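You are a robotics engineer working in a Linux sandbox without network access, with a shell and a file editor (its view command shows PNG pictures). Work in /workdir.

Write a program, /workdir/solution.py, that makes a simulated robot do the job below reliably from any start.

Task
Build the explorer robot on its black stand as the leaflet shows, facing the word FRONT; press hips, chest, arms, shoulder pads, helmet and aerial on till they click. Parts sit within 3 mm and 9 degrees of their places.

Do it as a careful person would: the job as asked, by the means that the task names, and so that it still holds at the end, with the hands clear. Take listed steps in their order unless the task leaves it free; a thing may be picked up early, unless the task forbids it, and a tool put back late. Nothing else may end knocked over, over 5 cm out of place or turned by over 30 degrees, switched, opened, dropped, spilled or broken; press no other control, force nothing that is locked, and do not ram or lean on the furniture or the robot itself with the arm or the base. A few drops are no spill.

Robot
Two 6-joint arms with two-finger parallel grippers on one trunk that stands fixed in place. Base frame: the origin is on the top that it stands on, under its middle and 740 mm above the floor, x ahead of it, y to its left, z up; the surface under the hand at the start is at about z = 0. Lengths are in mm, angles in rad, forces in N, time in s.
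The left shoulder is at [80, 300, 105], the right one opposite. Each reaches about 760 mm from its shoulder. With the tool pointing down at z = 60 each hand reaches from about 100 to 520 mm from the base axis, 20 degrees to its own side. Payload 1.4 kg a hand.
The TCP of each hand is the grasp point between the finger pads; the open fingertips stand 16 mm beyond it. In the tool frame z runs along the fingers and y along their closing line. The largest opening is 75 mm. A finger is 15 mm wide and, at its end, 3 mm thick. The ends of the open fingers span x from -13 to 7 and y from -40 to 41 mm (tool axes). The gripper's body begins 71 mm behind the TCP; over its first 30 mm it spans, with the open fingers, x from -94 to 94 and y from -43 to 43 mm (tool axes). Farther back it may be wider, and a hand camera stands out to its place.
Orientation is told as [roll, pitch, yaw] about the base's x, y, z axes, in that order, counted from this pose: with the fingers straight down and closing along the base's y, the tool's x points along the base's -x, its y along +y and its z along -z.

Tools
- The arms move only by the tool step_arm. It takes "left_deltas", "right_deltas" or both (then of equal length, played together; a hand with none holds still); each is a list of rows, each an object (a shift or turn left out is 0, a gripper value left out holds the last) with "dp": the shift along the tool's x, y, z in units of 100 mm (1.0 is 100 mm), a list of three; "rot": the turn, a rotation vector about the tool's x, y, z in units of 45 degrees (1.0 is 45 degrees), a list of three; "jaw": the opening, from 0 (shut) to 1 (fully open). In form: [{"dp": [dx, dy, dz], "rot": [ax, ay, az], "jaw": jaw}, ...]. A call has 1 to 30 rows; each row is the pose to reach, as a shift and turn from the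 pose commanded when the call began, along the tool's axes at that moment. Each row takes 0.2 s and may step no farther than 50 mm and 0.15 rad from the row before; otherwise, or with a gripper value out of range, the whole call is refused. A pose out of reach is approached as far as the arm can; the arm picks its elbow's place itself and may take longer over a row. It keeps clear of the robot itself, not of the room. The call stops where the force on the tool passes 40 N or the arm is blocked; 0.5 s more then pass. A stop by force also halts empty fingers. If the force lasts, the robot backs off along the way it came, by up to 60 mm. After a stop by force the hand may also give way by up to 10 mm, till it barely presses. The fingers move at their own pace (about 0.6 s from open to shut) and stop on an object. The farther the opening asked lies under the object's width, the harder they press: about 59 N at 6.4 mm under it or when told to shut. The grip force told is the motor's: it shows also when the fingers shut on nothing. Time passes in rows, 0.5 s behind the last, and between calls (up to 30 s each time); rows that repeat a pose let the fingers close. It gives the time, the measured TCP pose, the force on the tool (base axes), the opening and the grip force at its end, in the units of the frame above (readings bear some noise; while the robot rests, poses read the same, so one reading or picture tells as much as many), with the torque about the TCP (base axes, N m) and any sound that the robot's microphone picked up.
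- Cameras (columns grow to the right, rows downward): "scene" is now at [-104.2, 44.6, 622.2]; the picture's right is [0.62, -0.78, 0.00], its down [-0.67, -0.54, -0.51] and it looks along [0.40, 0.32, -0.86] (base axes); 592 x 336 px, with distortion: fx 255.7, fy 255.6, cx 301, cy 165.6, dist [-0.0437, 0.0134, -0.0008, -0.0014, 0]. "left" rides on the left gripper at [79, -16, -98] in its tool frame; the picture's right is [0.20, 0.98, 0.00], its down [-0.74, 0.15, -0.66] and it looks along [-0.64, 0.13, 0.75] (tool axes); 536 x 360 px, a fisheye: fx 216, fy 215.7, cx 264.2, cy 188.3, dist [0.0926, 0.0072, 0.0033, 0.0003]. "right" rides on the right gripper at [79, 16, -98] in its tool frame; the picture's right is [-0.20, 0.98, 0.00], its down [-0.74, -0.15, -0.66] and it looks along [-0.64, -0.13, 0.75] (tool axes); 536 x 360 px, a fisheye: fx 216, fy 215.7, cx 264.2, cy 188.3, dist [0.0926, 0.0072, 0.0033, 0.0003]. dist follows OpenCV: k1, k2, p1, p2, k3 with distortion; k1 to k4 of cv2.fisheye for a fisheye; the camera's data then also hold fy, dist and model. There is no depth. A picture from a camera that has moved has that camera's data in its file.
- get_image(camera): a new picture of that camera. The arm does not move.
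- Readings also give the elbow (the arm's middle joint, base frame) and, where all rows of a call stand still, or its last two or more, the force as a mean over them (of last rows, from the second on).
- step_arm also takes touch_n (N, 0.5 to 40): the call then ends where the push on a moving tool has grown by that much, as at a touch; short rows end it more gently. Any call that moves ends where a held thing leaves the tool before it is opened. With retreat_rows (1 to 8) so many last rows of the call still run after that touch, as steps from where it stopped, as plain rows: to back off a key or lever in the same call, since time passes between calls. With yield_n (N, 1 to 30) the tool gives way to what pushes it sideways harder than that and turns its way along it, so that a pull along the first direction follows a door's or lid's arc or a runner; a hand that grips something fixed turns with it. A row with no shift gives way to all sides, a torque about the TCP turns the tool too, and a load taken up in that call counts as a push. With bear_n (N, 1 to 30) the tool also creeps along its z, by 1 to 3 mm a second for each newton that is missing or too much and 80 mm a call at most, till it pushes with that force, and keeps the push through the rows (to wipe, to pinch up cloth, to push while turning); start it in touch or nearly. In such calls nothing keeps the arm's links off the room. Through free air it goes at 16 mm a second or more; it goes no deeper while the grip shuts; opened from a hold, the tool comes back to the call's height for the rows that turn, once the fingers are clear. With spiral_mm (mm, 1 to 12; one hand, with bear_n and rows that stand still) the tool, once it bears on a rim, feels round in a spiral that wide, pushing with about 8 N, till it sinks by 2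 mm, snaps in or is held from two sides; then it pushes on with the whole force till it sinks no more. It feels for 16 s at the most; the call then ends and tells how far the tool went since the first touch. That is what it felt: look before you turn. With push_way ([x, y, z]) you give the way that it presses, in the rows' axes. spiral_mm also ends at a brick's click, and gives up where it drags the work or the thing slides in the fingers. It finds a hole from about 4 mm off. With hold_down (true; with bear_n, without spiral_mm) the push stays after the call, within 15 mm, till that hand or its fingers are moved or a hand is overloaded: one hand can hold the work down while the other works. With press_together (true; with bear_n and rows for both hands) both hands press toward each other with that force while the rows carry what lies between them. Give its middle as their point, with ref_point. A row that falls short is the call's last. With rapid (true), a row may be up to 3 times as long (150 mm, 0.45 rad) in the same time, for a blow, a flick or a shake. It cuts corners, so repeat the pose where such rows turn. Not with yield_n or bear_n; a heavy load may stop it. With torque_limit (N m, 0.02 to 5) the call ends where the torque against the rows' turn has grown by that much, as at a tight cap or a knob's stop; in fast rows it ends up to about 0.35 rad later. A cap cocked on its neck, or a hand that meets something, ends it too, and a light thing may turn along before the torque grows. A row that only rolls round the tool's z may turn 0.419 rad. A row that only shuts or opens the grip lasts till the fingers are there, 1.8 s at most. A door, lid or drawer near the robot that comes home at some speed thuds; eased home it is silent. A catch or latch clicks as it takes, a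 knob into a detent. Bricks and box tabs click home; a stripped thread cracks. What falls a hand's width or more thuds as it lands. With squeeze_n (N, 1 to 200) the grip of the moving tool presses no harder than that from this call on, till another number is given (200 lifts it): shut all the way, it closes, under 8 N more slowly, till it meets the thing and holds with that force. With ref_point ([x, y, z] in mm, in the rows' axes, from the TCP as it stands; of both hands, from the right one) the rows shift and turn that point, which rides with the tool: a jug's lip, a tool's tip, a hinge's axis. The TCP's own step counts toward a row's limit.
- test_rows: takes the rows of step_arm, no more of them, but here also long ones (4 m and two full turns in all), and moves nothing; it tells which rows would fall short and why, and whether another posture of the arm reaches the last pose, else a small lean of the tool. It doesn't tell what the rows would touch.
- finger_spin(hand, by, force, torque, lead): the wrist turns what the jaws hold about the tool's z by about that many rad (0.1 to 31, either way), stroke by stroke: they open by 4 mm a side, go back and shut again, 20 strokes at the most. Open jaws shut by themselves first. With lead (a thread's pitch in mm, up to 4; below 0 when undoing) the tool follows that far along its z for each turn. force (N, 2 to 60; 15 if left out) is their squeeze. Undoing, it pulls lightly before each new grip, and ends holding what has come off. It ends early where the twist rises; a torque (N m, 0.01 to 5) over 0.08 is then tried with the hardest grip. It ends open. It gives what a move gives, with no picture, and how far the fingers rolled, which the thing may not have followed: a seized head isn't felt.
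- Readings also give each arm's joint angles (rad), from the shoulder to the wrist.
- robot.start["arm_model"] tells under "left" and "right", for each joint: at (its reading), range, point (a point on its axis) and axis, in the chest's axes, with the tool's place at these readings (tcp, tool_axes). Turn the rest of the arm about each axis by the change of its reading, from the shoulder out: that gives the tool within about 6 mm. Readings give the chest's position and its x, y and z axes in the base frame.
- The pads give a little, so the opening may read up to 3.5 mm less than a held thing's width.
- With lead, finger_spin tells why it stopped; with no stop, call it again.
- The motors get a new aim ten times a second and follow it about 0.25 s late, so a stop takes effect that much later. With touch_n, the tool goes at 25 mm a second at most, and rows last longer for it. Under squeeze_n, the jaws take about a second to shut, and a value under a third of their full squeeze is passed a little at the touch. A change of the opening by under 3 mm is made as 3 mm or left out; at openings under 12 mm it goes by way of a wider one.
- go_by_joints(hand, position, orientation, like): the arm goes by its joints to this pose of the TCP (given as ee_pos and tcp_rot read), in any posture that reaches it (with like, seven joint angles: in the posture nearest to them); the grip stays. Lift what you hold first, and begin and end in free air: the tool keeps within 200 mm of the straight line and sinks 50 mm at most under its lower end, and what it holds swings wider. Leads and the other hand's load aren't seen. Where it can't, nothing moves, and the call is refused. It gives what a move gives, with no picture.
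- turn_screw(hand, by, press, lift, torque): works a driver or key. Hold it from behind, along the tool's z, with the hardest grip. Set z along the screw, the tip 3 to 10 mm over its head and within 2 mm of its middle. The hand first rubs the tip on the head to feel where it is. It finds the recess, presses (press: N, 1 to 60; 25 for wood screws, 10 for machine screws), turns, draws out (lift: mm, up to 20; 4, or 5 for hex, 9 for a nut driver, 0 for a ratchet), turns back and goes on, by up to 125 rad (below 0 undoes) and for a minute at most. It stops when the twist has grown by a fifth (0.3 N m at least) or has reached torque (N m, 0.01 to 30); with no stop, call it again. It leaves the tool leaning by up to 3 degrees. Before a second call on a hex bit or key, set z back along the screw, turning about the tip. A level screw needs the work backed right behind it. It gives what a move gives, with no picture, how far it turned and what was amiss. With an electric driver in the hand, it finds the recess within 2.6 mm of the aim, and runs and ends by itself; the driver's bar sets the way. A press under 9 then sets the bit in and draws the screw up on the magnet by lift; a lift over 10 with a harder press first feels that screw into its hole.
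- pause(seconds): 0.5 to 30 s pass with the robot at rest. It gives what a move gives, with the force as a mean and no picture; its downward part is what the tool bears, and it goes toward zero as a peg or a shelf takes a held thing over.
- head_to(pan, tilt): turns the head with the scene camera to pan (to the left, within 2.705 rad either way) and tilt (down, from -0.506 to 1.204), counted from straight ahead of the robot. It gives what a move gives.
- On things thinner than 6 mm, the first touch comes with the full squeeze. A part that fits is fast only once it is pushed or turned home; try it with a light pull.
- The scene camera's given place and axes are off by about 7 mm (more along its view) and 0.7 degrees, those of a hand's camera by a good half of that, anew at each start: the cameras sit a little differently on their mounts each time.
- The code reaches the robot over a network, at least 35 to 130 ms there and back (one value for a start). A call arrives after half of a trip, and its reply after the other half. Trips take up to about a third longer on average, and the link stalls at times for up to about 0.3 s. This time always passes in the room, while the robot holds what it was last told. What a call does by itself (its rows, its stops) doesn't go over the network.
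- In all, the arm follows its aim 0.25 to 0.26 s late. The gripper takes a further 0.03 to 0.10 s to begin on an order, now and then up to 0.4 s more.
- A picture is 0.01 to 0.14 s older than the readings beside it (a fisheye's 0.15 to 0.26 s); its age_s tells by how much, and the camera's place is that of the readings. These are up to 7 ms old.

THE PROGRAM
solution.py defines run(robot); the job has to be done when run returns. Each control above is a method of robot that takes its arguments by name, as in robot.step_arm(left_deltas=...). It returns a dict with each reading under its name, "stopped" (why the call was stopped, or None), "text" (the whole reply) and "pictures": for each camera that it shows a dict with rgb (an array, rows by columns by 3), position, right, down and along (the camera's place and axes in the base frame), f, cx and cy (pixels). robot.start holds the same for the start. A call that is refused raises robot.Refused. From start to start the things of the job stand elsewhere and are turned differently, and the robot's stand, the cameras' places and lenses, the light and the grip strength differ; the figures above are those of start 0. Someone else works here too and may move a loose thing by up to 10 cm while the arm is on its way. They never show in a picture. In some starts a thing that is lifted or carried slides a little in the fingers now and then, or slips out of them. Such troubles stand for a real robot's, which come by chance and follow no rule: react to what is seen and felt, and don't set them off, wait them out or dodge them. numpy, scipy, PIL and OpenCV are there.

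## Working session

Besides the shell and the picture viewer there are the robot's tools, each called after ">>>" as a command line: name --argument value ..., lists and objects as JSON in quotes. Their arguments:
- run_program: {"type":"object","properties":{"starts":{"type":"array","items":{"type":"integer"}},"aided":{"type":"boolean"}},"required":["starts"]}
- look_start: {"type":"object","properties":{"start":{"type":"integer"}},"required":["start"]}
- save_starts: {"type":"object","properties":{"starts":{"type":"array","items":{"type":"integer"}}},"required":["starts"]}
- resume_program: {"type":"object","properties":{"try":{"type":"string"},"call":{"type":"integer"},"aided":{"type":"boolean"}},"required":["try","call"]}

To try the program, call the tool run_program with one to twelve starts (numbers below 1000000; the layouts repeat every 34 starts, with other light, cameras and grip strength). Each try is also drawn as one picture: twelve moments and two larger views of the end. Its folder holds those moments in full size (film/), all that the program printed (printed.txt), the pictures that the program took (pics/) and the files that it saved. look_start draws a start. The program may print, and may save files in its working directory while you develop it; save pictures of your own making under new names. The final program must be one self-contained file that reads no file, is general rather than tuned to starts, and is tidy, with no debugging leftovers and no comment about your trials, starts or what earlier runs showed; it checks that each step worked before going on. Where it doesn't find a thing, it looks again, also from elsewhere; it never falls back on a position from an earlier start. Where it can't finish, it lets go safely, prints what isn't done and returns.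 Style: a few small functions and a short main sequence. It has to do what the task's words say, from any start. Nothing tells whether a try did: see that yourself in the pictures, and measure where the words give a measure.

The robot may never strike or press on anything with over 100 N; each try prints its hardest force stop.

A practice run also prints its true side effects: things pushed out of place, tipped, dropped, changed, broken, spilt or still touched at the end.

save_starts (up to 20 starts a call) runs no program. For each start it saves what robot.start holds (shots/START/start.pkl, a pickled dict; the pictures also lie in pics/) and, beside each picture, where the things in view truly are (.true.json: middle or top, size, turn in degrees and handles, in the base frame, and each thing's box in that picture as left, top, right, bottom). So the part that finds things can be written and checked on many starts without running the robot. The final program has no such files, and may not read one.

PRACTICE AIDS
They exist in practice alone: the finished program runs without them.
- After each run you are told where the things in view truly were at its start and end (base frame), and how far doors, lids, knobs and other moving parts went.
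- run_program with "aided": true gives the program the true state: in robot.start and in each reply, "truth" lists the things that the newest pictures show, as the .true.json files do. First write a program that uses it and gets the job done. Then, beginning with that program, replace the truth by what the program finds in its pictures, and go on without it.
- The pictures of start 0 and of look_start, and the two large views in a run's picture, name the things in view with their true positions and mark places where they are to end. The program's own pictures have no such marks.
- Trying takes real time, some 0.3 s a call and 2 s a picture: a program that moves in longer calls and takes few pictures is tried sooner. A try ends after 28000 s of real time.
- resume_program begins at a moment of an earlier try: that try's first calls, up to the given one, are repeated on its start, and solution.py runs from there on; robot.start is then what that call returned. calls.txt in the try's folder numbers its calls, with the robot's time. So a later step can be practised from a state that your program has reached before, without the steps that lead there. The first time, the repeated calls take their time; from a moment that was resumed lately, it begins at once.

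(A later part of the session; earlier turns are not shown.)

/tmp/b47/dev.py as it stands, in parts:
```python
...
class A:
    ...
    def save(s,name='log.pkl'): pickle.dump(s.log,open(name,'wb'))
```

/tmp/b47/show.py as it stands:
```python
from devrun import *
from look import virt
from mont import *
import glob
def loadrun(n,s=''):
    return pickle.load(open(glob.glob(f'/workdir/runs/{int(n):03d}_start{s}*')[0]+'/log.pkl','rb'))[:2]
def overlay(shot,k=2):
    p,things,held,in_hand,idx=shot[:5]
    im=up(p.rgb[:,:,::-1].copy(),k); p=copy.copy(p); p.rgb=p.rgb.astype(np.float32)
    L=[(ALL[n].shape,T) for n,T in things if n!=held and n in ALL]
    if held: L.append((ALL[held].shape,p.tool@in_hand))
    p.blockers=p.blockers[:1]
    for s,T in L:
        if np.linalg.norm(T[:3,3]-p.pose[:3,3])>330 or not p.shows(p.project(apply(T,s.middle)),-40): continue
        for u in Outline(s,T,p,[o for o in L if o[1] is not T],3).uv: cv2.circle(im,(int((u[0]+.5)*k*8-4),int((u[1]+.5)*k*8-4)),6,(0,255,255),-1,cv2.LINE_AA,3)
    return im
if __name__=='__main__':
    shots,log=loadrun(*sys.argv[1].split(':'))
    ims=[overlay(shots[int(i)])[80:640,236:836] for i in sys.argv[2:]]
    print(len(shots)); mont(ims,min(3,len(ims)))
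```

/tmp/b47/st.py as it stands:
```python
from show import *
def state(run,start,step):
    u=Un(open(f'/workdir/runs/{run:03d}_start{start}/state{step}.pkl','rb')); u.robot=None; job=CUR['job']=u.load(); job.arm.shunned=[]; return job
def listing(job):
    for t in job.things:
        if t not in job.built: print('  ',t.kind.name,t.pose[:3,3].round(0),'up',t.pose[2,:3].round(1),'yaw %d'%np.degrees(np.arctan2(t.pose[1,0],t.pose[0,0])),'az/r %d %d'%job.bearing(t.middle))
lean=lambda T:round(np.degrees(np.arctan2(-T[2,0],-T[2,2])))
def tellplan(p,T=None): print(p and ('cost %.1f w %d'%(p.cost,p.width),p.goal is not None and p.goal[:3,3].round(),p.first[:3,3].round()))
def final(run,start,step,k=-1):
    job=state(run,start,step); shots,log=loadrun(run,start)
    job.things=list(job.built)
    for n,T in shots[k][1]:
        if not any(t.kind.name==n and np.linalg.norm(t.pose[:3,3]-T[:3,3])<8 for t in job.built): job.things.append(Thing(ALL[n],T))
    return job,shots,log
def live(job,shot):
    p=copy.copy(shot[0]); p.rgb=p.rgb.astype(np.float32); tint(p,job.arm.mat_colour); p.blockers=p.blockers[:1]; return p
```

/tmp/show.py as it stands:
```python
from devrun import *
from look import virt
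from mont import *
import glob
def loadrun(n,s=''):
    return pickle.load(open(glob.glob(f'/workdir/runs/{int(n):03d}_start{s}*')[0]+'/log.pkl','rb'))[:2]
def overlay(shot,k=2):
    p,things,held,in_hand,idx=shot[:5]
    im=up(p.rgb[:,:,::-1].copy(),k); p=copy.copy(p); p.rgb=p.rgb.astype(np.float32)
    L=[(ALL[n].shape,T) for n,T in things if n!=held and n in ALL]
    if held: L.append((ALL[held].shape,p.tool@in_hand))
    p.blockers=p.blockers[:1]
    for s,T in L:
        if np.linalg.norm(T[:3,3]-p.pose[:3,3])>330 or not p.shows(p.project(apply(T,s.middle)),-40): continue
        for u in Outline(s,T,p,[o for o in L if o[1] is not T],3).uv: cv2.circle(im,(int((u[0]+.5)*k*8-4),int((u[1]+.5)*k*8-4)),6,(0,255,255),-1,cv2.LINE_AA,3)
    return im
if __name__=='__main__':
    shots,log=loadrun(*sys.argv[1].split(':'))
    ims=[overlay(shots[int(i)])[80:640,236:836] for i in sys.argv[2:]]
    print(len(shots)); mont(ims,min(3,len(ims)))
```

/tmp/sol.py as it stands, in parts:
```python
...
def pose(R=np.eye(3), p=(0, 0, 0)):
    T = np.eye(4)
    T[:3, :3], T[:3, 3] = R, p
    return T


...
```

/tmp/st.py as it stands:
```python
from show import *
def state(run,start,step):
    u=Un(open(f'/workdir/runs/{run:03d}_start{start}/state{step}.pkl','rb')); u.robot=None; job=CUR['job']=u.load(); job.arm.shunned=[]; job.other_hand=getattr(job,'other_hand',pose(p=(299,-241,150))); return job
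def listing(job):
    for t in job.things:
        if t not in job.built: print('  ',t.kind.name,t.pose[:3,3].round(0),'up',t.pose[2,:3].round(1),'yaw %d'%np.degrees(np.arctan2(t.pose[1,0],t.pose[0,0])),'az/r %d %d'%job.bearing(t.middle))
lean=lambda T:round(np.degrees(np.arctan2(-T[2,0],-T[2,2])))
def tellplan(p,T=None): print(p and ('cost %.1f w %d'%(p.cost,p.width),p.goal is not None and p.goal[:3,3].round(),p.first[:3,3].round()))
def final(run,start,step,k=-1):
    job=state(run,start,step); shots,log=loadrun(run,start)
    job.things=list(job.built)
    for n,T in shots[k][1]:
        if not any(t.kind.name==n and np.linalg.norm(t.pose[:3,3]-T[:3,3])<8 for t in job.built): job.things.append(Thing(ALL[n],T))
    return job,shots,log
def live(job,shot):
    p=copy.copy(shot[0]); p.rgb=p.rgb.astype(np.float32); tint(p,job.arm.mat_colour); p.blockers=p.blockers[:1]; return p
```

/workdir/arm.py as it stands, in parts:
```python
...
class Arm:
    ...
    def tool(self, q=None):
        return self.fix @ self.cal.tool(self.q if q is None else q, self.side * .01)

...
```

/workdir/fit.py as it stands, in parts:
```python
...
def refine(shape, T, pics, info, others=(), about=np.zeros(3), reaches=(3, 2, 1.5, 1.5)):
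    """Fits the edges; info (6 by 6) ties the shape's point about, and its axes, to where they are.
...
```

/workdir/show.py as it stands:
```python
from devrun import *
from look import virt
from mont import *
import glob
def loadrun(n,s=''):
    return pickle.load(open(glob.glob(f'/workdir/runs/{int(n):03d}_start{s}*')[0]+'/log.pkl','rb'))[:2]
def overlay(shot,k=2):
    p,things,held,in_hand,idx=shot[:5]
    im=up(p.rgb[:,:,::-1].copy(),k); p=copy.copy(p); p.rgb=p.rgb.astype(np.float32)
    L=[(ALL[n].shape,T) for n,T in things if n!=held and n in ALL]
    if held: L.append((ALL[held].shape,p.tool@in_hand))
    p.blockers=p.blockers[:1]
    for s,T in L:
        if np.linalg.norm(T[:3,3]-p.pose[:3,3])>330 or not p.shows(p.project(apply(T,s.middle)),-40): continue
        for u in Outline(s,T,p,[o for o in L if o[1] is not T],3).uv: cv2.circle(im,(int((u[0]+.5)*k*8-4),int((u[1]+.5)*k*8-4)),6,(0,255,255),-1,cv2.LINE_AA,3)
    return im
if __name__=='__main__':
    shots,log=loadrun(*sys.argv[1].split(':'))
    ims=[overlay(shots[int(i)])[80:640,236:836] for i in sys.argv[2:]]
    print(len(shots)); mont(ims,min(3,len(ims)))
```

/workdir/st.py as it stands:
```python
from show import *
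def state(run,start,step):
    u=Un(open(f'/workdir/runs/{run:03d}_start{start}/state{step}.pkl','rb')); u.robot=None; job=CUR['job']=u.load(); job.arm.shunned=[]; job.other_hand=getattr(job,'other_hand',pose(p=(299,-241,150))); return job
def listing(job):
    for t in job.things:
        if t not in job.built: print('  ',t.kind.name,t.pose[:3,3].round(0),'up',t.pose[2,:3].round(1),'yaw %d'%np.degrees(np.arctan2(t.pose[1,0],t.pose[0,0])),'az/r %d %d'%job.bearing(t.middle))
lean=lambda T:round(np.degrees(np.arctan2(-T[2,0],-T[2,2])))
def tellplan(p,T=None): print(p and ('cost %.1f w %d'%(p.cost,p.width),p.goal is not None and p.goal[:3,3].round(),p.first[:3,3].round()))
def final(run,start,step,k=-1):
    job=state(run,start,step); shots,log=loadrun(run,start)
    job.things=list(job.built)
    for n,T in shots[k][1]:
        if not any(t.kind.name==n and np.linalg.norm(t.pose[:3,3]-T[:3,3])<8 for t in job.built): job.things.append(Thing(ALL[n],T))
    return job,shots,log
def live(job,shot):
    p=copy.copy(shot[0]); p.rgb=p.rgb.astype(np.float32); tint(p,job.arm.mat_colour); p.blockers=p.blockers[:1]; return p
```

```bash
cd /workdir && cat pr.sh; python3 - <<'E'
from st import *
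shots,log=loadrun(66,68)
print([(i,s[2],s[4]) for i,s in enumerate(shots) if 324<=s[4]<=385])
print([(i,r.get('heard')) for i,(n,k,r) in enumerate(log) if 324<i<416 and r.get('heard')])
E
```

```text
#!/bin/bash
# compact print of a run's log: pr.sh RUN [from-regex] [start] [to-regex]
f=$(ls -d /workdir/runs/$(printf %03d $1)_start${3}*|head -1)/printed.txt
sed -n "/${2:-.}/,/${4:-NEVER}/p" $f | sed 's/  */ /g; s/\[ /[/g; s/ \]/]/g; s/\(\[[^]]*\]\)/\1/g; s/\([0-9]\.[0-9]\)[0-9]\{2,\}/\1/g' | python3 -c "
import sys,re
for l in sys.stdin:
    l=re.sub(r'\[([^\]\']*)\]',lambda m:'['+' '.join(('%.1f'%float(x)).replace('-0.0','0').replace('.0','') for x in m.group(1).split())+']' if re.fullmatch(r'[-0-9. e]*',m.group(1)) else m.group(0),l.rstrip())
    if l: print(l[:170])"
[(82, None, 326), (83, None, 329), (84, 'left arm', 332), (85, None, 336), (86, None, 338), (87, None, 343), (88, 'left arm', 347), (89, 'left arm', 349), (90, 'left arm', 354), (91, 'left arm', 359), (92, 'left arm', 364), (93, 'left arm', 369), (94, 'left arm', 374), (95, 'left arm', 377), (96, None, 381), (97, None, 383)]
[(377, 'pop'), (378, 'snap'), (412, 'snap')]
```

```bash
cd /workdir && python3 show.py 66:68 86 87 88 89 95 96 && python3 -c "
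from PIL import Image
im=Image.open('v/a.png'); im.resize((im.width*3//4,im.height*3//4)).save('v/a.png')"
```

```text
161
```

View /workdir/v/a.png

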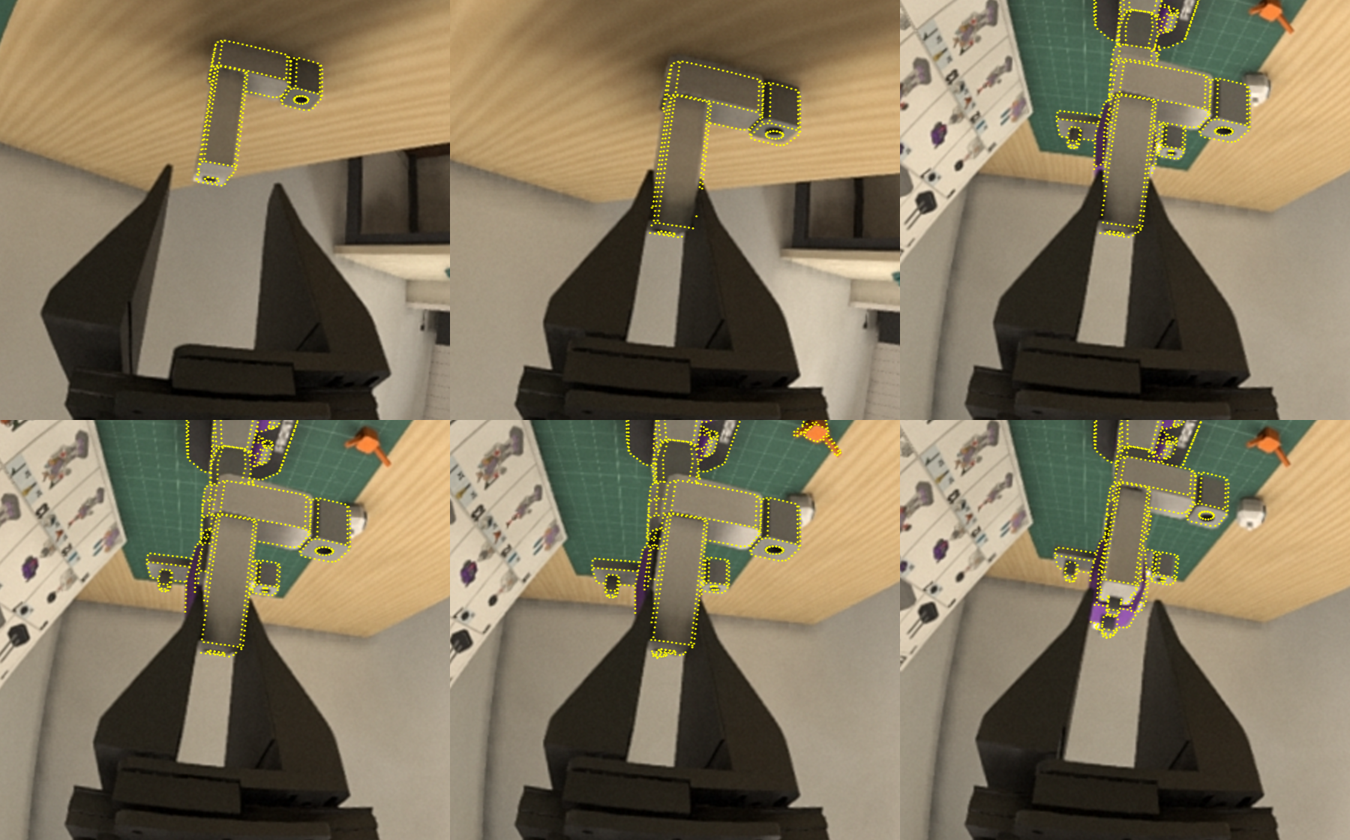

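```bash
cd /workdir && cat > t126.py <<'E'
from st import *
rows=[]
for run,start in [(66,68),(66,145),(66,47),(60,57),(60,58),(60,59),(60,66)]:
    job=state(run,start,6); shots,log=loadrun(run,start)
    for a,b in zip(shots,shots[1:]):
        if b[2] and not a[2] and b[2] not in ('flag','lantern','tank'):
            kind=ALL[b[2]]; pic=live(job,b); H=b[3]; k=np.abs(H[1,:3]).argmax()
            if abs(H[1,k])<.95: continue
            ang=lambda H: np.degrees(H[[0,2],k]*np.sign(H[1,k]))
            grip=inv(H)[:3,3]; T=pic.tool@H
            D=Rot.align_vectors([Y],[H[:3,k]*np.sign(H[1,k])])[0].as_matrix()
            A=pose(D)@H; 
            firm=np.diag([1,1,1,1e5,1e5,1e5.__float__()]); free=np.diag([.3,.3,.3,100,100,100.])
            s0=refine(kind.shape,T,[pic],firm,[],grip)[1]; s1=refine(kind.shape,pic.tool@A,[pic],firm,[],grip)[1]
            U,s2,_=refine(kind.shape,T,[pic],free,[],grip); V,s3,_=refine(kind.shape,pic.tool@A,[pic],free,[],grip)
            F=inv(pic.tool)@(U if s2>s3 else V)
            rows.append((start,b[2],*ang(H),*ang(F),s0,s1,max(s2,s3)))
R=np.array([r[2:] for r in rows]); big=np.hypot(R[:,0],R[:,1])>2
for r,b in zip(rows,big):
    if b: print(r[0],r[1],np.round(r[2:],2))
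print(len(R),'rms gripped',np.sqrt((R[:,:2]**2).mean(0)),'free',np.sqrt((R[:,2:4]**2).mean(0)),'diff',np.sqrt(((R[:,:2]-R[:,2:4])**2).mean(0)),'shares',R[:,4:].mean(0))
for s in dict.fromkeys(r[0] for r in rows):
    m=np.array([r[0]==s for r in rows]); print(s,np.median(R[m,:4],0),R[m,:4].std(0))
E
python3 t126.py
```

```text
68 left arm [ 3.35 -2.67  0.06  0.45  0.2   0.13  0.27]
68 shoulder pad [ 2.2  -1.51  0.39 -0.22  0.34  0.39  0.48]
68 shoulder pad [ 3.87 -3.31  0.01 -0.5   0.34  0.51  0.54]
145 helmet [ 2.09 -0.55  1.57 -0.73  0.15  0.15  0.17]
145 chest [ 2.31 -1.31  2.74 -2.06  0.3   0.14  0.32]
145 aerial [ 4.51 -2.33  2.32 -2.57  0.21  0.31  0.34]
145 left arm [-2.87  0.65  0.63 -2.22  0.11  0.09  0.15]
47 chest [ 1.49 -2.13  1.13 -2.7   0.31  0.16  0.33]
57 shin [ 1.57 -1.79  1.77 -1.73  0.19  0.19  0.21]
57 aerial [-3.03  1.94  0.53 -1.68  0.11  0.09  0.16]
57 shoulder pad [ 3.15 -1.73  0.42 -0.53  0.23  0.28  0.38]
58 chest [ 2.59 -2.2   1.28 -2.29  0.26  0.19  0.37]
59 shin [ 1.94 -1.3   1.53 -0.78  0.27  0.25  0.27]
59 right arm [-1.49  2.4  -0.09  0.72  0.26  0.32  0.33]
66 shin [ 0.88 -2.21  0.97 -1.17  0.25  0.23  0.27]
66 thigh [ 2.07 -0.79  0.34  0.42  0.23  0.26  0.29]
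66 aerial [ 3.08 -4.05  2.16 -3.66  0.18  0.15  0.26]
66 chest [ 2.59 -2.46  1.66 -3.93  0.24  0.14  0.36]
66 shoulder pad [ 2.42 -1.87  0.66 -1.2   0.39  0.41  0.51]
155 rms gripped [1.16  0.946] free [0.801 0.948] diff [0.887 0.787] shares [0.295 0.286 0.33 ]
68 [ 0.093 -0.006  0.065 -0.222] [1.309 1.078 0.564 0.473]
145 [-0.156 -0.12  -0.016 -0.11 ] [1.492 0.731 1.046 0.952]
47 [ 0.468 -0.317  0.197 -0.341] [0.67  0.685 0.614 0.859]
57 [ 0.379 -0.134  0.124 -0.228] [1.215 0.84  0.864 0.715]
58 [ 0.23  -0.122  0.133 -0.337] [0.845 0.706 0.632 0.921]
59 [ 0.246 -0.168  0.07  -0.226] [0.74  0.902 0.645 0.802]
66 [ 0.429 -0.301  0.321 -0.297] [1.16  1.188 0.914 1.165]
```

```bash
cd /workdir && wc -l kin.py cam.py calib.py shapes.py fit.py parts.py scene.py arm.py plan.py bench.py planner.py job.py devrun.py build.py && cat build.py && cat devsol.py
```

```text
   146 kin.py
   109 cam.py
    89 calib.py
   113 shapes.py
   121 fit.py
   138 parts.py
   216 scene.py
   237 arm.py
   115 plan.py
   168 bench.py
   290 planner.py
   544 job.py
    66 devrun.py
    18 build.py
  2370 total
"""Joins the modules into one file without the development notes."""
import ast, re, sys
out=[]
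for name in 'kin cam calib shapes fit parts scene arm plan bench planner job'.split():
    text=open(f'/workdir/{name}.py').read(); lines=text.split('\n'); drop=set()
    for node in ast.walk(ast.parse(text)):
        seg=lambda n: ast.get_source_segment(text,n)
        if (isinstance(node,ast.ImportFrom) and node.names[0].name=='*' or isinstance(node,ast.FunctionDef) and node.name=='note'
            or isinstance(node,ast.Expr) and seg(node).startswith('note(') or isinstance(node,ast.If) and seg(node.test)=='DEBUG'
            or isinstance(node,ast.Assign) and seg(node).startswith('DEBUG')):
            drop|=set(range(node.lineno-1,node.end_lineno))
    out.append('\n'.join(l for i,l in enumerate(lines) if i not in drop).strip('\n'))
text='\n\n\n'.join(out)+'\n'
text=re.sub(r'\n{2,}(?=(def |class |@|# ---))','\n\n\n',text)
text=re.sub(r'\n{4,}','\n\n\n',text)
compile(text,'solution.py','exec')
open(sys.argv[1] if len(sys.argv)>1 else '/workdir/solution.py','w').write(text)
print(text.count('\n'),'lines')
import sys; sys.path.insert(0,'/workdir')
from devrun import *
def run(robot): drive(robot)
```

```bash
cd /workdir && cat kin.py cam.py calib.py
```

```text
import copy
import itertools
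from collections import namedtuple
from contextlib import suppress
from dataclasses import dataclass, replace
from functools import cached_property, lru_cache, partial

import cv2
import numpy as np
from scipy.spatial import ConvexHull
from scipy.spatial.transform import Rotation as Rot

# ---------------------------------------------------------------- poses and the left arm's kinematics

X, Y, Z = np.eye(3)
DOWN = np.diag([-1.0, 1.0, -1.0])
BASE, HAND = np.array([60.0, 300, 105]), np.array([-44, 0, -166.25])
SWEEP = np.array([500, 500, 400, 250, 200, 120])  # about how far the hand moves for a radian of each joint
# The elbow is kept off its full stretch, where the arm does not follow its rows.
LIMITS = np.array([[-2.583, 3.019], [-1.536, 2.059], [0.42, 3.054], [-1.536, 1.536], [0.035, 3.107], [-2.059, 2.059]])


def note(*words):
    print(*[np.round(w, 2) if isinstance(w, (float, np.ndarray)) else w for w in words])


def rx(a):
    c, s = np.cos(a), np.sin(a)
    return np.array([[1, 0, 0], [0, c, -s], [0, s, c]])


def ry(a):
    c, s = np.cos(a), np.sin(a)
    return np.array([[c, 0, s], [0, 1, 0], [-s, 0, c]])


def rz(a):
    c, s = np.cos(a), np.sin(a)
    return np.array([[c, -s, 0], [s, c, 0], [0, 0, 1]])


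def pose(R=np.eye(3), p=(0, 0, 0)):
    T = np.eye(4)
    T[:3, :3], T[:3, 3] = R, p
    return T


def inv(T):
    return pose(T[:3, :3].T, -T[:3, :3].T @ T[:3, 3])


def apply(T, points):
    return points @ T[:3, :3].T + T[:3, 3]


def unit(v):
    return v / np.linalg.norm(v, axis=-1, keepdims=True)


def turn(w):
    return Rot.from_rotvec(w).as_matrix()


def rotvec(T):
    return Rot.from_matrix(T[:3, :3]).as_rotvec()


def difference(A, B):
    """The shift and the rotation vector that lead from pose B to pose A."""
    return np.r_[A[:3, 3] - B[:3, 3], rotvec(A[:3, :3] @ B[:3, :3].T)]


def shifted(T, d):
    return pose(turn(d[3:]) @ T[:3, :3], T[:3, 3] + d[:3])


def moved(T, d, pivot):
    return pose(p=pivot + d[:3]) @ pose(turn(d[3:])) @ pose(p=-pivot) @ T


def lifted(T, height):
    return pose(p=(0, 0, height)) @ T


def tool(yaw, lean, roll=0):
    """The tool's axes when it heads towards yaw and leans outward from pointing down (degrees)."""
    return rz(np.radians(yaw)) @ ry(-np.radians(lean)) @ rx(np.radians(roll)) @ DOWN


def chain(q):
    """The tool's pose, and a point and the axis of each joint."""
    A = rz(-q[0])
    shoulder = BASE + A @ [20, 0, 0]
    elbow = shoulder + A @ ry(q[1]) @ [0, 0, 264]
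    wrist = elbow + A @ ry(q[1] + q[2] - np.pi / 2) @ [245, 0, 60]
    B = A @ ry(q[1] + q[2] + q[3] - np.pi)
    knuckle = wrist + B @ [0, 0, -74]
    C = B @ rx(q[4] - np.pi / 2) @ rz(q[5])
    return (pose(C @ DOWN, knuckle + C @ HAND), np.array([BASE, shoulder, elbow, wrist, knuckle, knuckle]),
            np.array([-Z, A[:, 1], A[:, 1], A[:, 1], B[:, 0], C[:, 2]]))


def fk(q):
    return chain(q)[0]


def jac(q, point=np.zeros(3)):
    """How a point of the tool shifts, and the tool turns, with each joint."""
    T, points, axes = chain(q)
    return np.vstack([np.cross(axes, apply(T, point) - points).T, axes.T])


def links(q):
    """Middles and radii of balls that hold the elbow, the forearm and the wrist motors."""
    _, points, axes = chain(q)
    forearm = points[3] - np.outer(np.linspace(0, 245, 9), rz(-q[0]) @ ry(q[1] + q[2] - np.pi / 2) @ X)
    return np.vstack([forearm, points[2], points[4], points[4] + 58 * axes[4]]), np.array([42, 40, 38, 38, 38, 40, 45, 55, 58, 58, 42, 42])


def weight_lever(q):
    """The lever of the hand's weight about each joint."""
    return -jac(q, np.array([-40, 0, -110]))[2]


def ik(T):
    """Joint angles for a tool pose, or for a list of them; not a number where it is out of reach."""
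    C = T[..., :3, :3] @ DOWN
    x, y, z = (T[..., :3, 3] - C @ HAND - BASE).T
    yaw, rows = np.arctan2(y, x), np.moveaxis(C, (-2, -1), (0, 1))
    ahead, side = np.cos(yaw) * rows[0] + np.sin(yaw) * rows[1], np.cos(yaw) * rows[1] - np.sin(yaw) * rows[0]
    pitch, forearm = np.arctan2(ahead[2], rows[2, 2]), np.hypot(245, 60)
    out, up = np.hypot(x, y) + 74 * np.sin(pitch) - 20, z + 74 * np.cos(pitch)
    with np.errstate(invalid="ignore"):
        bend = np.arccos((out ** 2 + up ** 2 - 264 ** 2 - forearm ** 2) / (2 * 264 * forearm))
    shoulder = np.arctan2(out, up) - np.arctan2(forearm * np.sin(bend), 264 + forearm * np.cos(bend))
    elbow = bend + np.arctan2(60, 245)
    return np.array([-yaw, shoulder, elbow, pitch + np.pi - shoulder - elbow, np.arccos(np.clip(side[2], -1, 1)), np.arctan2(side[0], side[1])]).T


def margin(q):
    """How far the joints keep from their stops; below zero where they cannot take these angles."""
    return np.fmax(np.minimum(q - LIMITS[:, 0], LIMITS[:, 1] - q).min(-1), -1)


def read_pose(reply, hand="left"):
    return pose(Rot.from_euler("xyz", reply[f"{hand}_tcp_rot"]).as_matrix() @ DOWN, reply[f"{hand}_ee_pos"])
from kin import *
GRID = 20.0
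class Picture:
    def __init__(self, data):
        self.rgb = data["rgb"].astype(np.float32)
        self.focal = np.array([data["f"], data["fy"]]); self.centre = np.array([data["cx"], data["cy"]])
        self.dist = np.array(data["dist"], float); self.fisheye = data["model"] == "fisheye"
        axes = np.array([data["right"], data["down"], data["along"]], float).T
        u, _, vt = np.linalg.svd(axes)
        self.told = pose(u @ vt, data["position"]); self.pose = self.told.copy()
    tints = own = info = None; blockers = ()
    def shows(self, uv, rim=3):
        return ((uv > rim) & (uv < np.array(self.rgb.shape[1::-1]) - 1 - rim)).all(-1)
    def pixels(self, v):
        k = self.dist
        if self.fisheye:
            r = np.hypot(v[..., 0], v[..., 1]) + 1e-9
            a = np.arctan2(r, v[..., 2]); a2 = a * a
            n = v[..., :2] * (a * (1 + a2 * (k[0] + a2 * (k[1] + a2 * (k[2] + a2 * k[3])))) / r)[..., None]
        else:
            z = np.maximum(v[..., 2], 1e-3)
            x, y = v[..., 0] / z, v[..., 1] / z; r2 = np.minimum(x * x + y * y, 4)
            g = 1 + r2 * (k[0] + r2 * (k[1] + r2 * k[4]))
            n = np.stack([x * g + 2 * k[2] * x * y + k[3] * (r2 + 2 * x * x), y * g + k[2] * (r2 + 2 * y * y) + 2 * k[3] * x * y], -1)
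        return n * self.focal + self.centre
    def project(self, P, T=None):
        T = self.pose if T is None else T
        return self.pixels((P - T[:3, 3]) @ T[:3, :3])
    def rays(self, uv):
        n = (np.asarray(uv, float) - self.centre) / self.focal; k = self.dist
        if self.fisheye:
            d = np.hypot(n[..., 0], n[..., 1]) + 1e-9; a = np.minimum(d, 1.5)
            for _ in range(5):
                a2 = a * a
                a = a - (a * (1 + a2 * (k[0] + a2 * (k[1] + a2 * (k[2] + a2 * k[3])))) - d) / (1 + a2 * (3 * k[0] + a2 * (5 * k[1] + a2 * (7 * k[2] + 9 * a2 * k[3]))))
            return np.concatenate([n * (np.sin(a) / d)[..., None], np.cos(a)[..., None]], -1)
        v = np.concatenate([n, np.ones(n.shape[:-1] + (1,))], -1)
        for _ in range(8):
            v[..., :2] += (np.asarray(uv) - self.pixels(v)) / self.focal
        return v / np.linalg.norm(v, axis=-1, keepdims=True)
    def on_level(self, uv, z=0.0):
        d = self.rays(uv) @ self.pose[:3, :3].T
        return self.pose[:3, 3] + d * ((z - self.pose[2, 3]) / np.minimum(d[..., 2:], -1e-6))
def sample(im, uv):
    sh = uv.shape[:-1]
    m = np.ascontiguousarray(uv.reshape(-1, 1, 2) if len(sh) != 2 else uv, np.float32)
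    return cv2.remap(im, m, None, cv2.INTER_LINEAR, borderMode=cv2.BORDER_REPLICATE).reshape(sh + im.shape[2:])
def matmask(pic):
    L = np.log(cv2.GaussianBlur(pic.rgb, (0, 0), 1.2) + 6)
    gr, bg = L[..., 1] - L[..., 0], L[..., 2] - L[..., 1]
    return ((gr > 0.16) & (bg > -0.45) & (bg < 0.03)).astype(np.uint8)
def ridges(pic):
    """unit rays of points on the grid lines and normals of planes through line and camera"""
    mask = cv2.erode(matmask(pic), np.ones((5, 5), np.uint8))
    g = np.log(cv2.GaussianBlur(pic.rgb @ np.float32([.3, .4, .3]), (0, 0), 1.1) + 6)
    d = lambda im, x, y: cv2.Sobel(im, cv2.CV_32F, x, y, ksize=3) / (8 if x + y == 1 else 4)
    gx, gy, xx, yy, xy = d(g, 1, 0), d(g, 0, 1), d(g, 2, 0), d(g, 0, 2), d(g, 1, 1)
    a, b = (cv2.GaussianBlur(t, (0, 0), 0.7) for t in ((xx - yy) / 2, xy))
    lam = (xx + yy) / 2 - np.hypot(a, b)
    y, x = np.nonzero((mask > 0) & (lam < -0.004) & (np.hypot(a, b) > -0.3 * lam))
    w = -lam * (lam < 0) * mask
    a2, b2 = (cv2.GaussianBlur(t * w, (0, 0), 2.0)[y, x] for t in (a, b))
    ang = 0.5 * np.arctan2(-b2, -a2); n = np.stack([np.cos(ang), np.sin(ang)], 1)
    t = -(gx[y, x] * n[:, 0] + gy[y, x] * n[:, 1]) / lam[y, x]
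    ok = np.abs(t) < 0.55
    uv = (np.stack([x, y], 1) + n * t[:, None])[ok]; n = n[ok]
    r = pic.rays(uv); m = np.cross(r, pic.rays(uv + n[:, ::-1] * [1, -1]))
    return r, m / np.linalg.norm(m, axis=1, keepdims=True), -lam[y, x][ok], uv
def level(R, r, m, w):
    for s in (0.2, 0.12, 0.08, 0.05, 0.05, 0.04, 0.04):
        M = m @ R.T; ax = (np.abs(M[:, 1]) < np.abs(M[:, 0])).astype(int)
        e = M[np.arange(len(M)), ax]; J = np.cross(M, np.eye(3)[ax])
        W = w / (1 + (e / s) ** 2) ** 2 * ((r @ R[2]) < -0.15)
        R = turn(-np.linalg.solve(J.T * W @ J + 1e-3 * np.eye(3), J.T * W @ e)) @ R
    return R
def gridterms(T, r, m):
    D = r @ T[:3, :3].T; M = m @ T[:3, :3].T; i = np.arange(len(r))
    ax = (np.abs(M[:, 0]) < np.abs(M[:, 1])).astype(int)   # coordinate that is constant along the line
    h = T[2, 3]; s = -h / np.minimum(D[:, 2], -1e-3)
    off = D[i, ax] * s; c = T[ax, 3] + off
    e = (c + GRID / 2) % GRID - GRID / 2
    N = np.eye(3)[ax] * h + np.outer(off, [0, 0, 1]); rho = np.hypot(h, off); N /= rho[:, None]
    k = 216 / s
    res = e * h / rho * k; gap = GRID * h / rho * k
    J = np.hstack([N * k[:, None], np.cross(D, N) * 216])
    ok = (D[:, 2] < -0.1) & (gap > 5) & (np.abs(M[i, 1 - ax]) < 0.2)
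    return res, J, gap, ok, c, ax
def gridfit(T, r, m, w, scales=(3, 2, 2, 1.2, 1.2, 0.7, 0.7, 0.5, 0.5)):
    for s in scales:
        res, J, gap, ok, c, ax = gridterms(T, r, m)
        W = w * ok * (gap > 4 * s) / (1 + (res / s) ** 2) ** 2
        H = J.T * W @ J
        T = shifted(T, -np.linalg.solve(H + np.diag([.1] * 3 + [3000] * 3), J.T * W @ res))
    res, J, gap, ok, c, ax = gridterms(T, r, m)
    return T, H, float((w * ok * (np.abs(res) < 0.7)).sum()), float((w*ok).sum())
def gridpose(pic, T, wide=True):
    r, m, w, uv = ridges(pic); w = np.minimum(w / 0.015, 1)
    if len(r) < 100: return None
    R = level(T[:3, :3], r, m, w); best = None
    for tilt in ([0,0,0],[.015,0,0],[-.015,0,0],[0,.015,0],[0,-.015,0]):
        T1 = pose(turn(tilt)@R, T[:3, 3]); res, J, gap, ok, c, ax = gridterms(T1, r, m)
        ok &= gap > 9
        hs = np.arange(-25, 25.1, 1.0) + T[2, 3]; off = (c - T[ax, 3]) / T[2, 3]
        Z = np.array([np.exp(2j * np.pi / GRID * (T[a, 3] + np.outer(hs, off[ok & (ax == a)]))) @ w[ok & (ax == a)] for a in (0, 1)])
        k = np.abs(Z).sum(0).argmax()
        T1[:3, 3] = [*(T[:2, 3] - np.angle(Z[:, k]) * GRID / 2 / np.pi), hs[k]]
        out = gridfit(T1, r, m, w)
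        if best is None or out[2] > best[2]: best = out
    return best
from cam import *

class Calibration:
    """Where an arm's tool and camera truly are, learnt from the mat's grid.

    Unknowns, six of each: joint offsets, joint play, give under gravity, place of the trunk, camera mount."""
    SPREAD = np.array([.035] * 6 + [.003, .001, .001, .002, .001, .001] + [1e-5, .006, .004, .006, .008, 1e-5]
                      + [60, 60, 3, .005, .008, .15] + [4] * 3 + [.005] * 3)

    def __init__(self, mount):
        self.mount0 = mount
        self.x = np.zeros(30); self.x[[13, 15, 16, 22]] = .006, .005, .01, -.017; self.cov = np.diag(self.SPREAD ** 2)
        self.prior = np.diag(self.SPREAD ** -2.0); self.pull = self.prior @ self.x
        self.seen = []

    def terms(self, q, push):
        load = weight_lever(q) / [1, 300, 300, 100, 100, 100]
        return np.hstack([np.eye(6), np.diag(np.tanh(push / .004)), np.diag(load)])

    def trunk(self):
        return shifted(np.eye(4), self.x[18:24])

    def mount(self):
        return shifted(self.mount0, self.x[24:])

    def tool(self, q, push=np.zeros(6)):
        return self.trunk() @ fk(q + self.terms(q, push) @ self.x[:18])

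    def joints(self, T, push=np.zeros(6)):
        q = ik(inv(self.trunk()) @ T)
        return q - self.terms(q, push) @ self.x[:18]

    def camera(self, q, B):
        T, points, axes = chain(q + B @ self.x[:18])
        C = T @ self.mount()
        J = np.zeros((6, 30))
        J[:, :18] = np.vstack([np.cross(axes, C[:3, 3] - points).T, axes.T]) @ B
        J[:, 18:24] = np.eye(6); J[:3, 21:24] = np.cross(np.eye(3), C[:3, 3]).T
        J[:3, 24:27] = J[3:, 27:] = T[:3, :3]
        return self.trunk() @ C, J

    def pin_mount(self, mount):
        """Takes in where the camera sees the point between the fingers."""
        A = np.zeros((3, 30)); A[:, 24:27] = np.eye(3); A[:, 27:] = np.cross(self.mount0[:3, 3], np.eye(3)).T
        self.prior += A.T @ A / .15 ** 2; self.pull += A.T @ A[:, 24:] @ difference(mount, self.mount0) / .15 ** 2
        self.solve()

    def learn(self, q, push, C, cov):
        self.seen = self.seen[-79:] + [(q, self.terms(q, push), C, np.linalg.inv(cov + NOISE))]
        self.solve()

    def solve(self):
        for _ in range(2):
            H, g = self.prior.copy(), self.pull - self.prior @ self.x
            for q, B, C, W in self.seen:
                model, J = self.camera(q, B)
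                e = difference(C, model)
                W = W / (1 + e @ W @ e / 25)
                H += J.T @ W @ J; g += J.T @ W @ e
            self.cov = np.linalg.inv(H); self.x = self.x + self.cov @ g

NOISE = np.diag(np.array([.6] * 3 + [.003] * 3) ** 2)

def grid_pose(pic, C, mat):
    """The camera's pose by the mat's grid, to within whole squares, and its covariance; None where too little of it shows."""
    out = gridpose(pic, inv(mat) @ C)
    if out is None or out[2] < 200 or out[2] < .66 * out[3]:
        return None
    A = np.kron(np.eye(2), mat[:3, :3])
    return mat @ out[0], A @ np.linalg.inv(out[1] + np.diag([.01] * 3 + [100] * 3)) @ A.T * 4

def unwrap(cal, pic, mat):
    """Picks the grid's square by the calibration: the pose, its misfit, and by how much the next square is worse."""
    C, J = cal.camera(pic.q, cal.terms(pic.q, pic.push))
    T, cov = pic.grid
    W = np.linalg.inv(J @ cal.cov @ J.T + NOISE + cov)
    near = np.rint(mat[:3, :2].T @ (C - T)[:3, 3] / GRID)
    poses = [pose(p=mat[:3, :2] @ (near + [i, j]) * GRID) @ T for i in (-1, 0, 1) for j in (-1, 0, 1)]
    misfit = np.array([difference(U, C) @ W @ difference(U, C) for U in poses])
    return poses[misfit.argmin()], misfit.min(), np.sort(misfit)[1] - misfit.min()

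def find_mat(pic, C):
    """A frame on the mat's grid, fixed so that the camera of this picture stands where it is thought to."""
    r, m, w, uv = ridges(pic)
    lines = np.cross(m @ C[:3, :3].T, [0, 0, 1])
    frame = pose(rz(np.angle(np.minimum(w, .015) @ np.exp(4j * np.arctan2(lines[:, 1], lines[:, 0]))) / 4), (0, 0, .4))
    guess = inv(frame) @ C
    T = gridpose(pic, guess)[0]
    return pose(p=C[:3, 3] * [1, 1, 0]) @ pose(rz(-difference(T, guess)[5])) @ pose(p=-(frame @ T)[:3, 3] * [1, 1, 0]) @ frame
```

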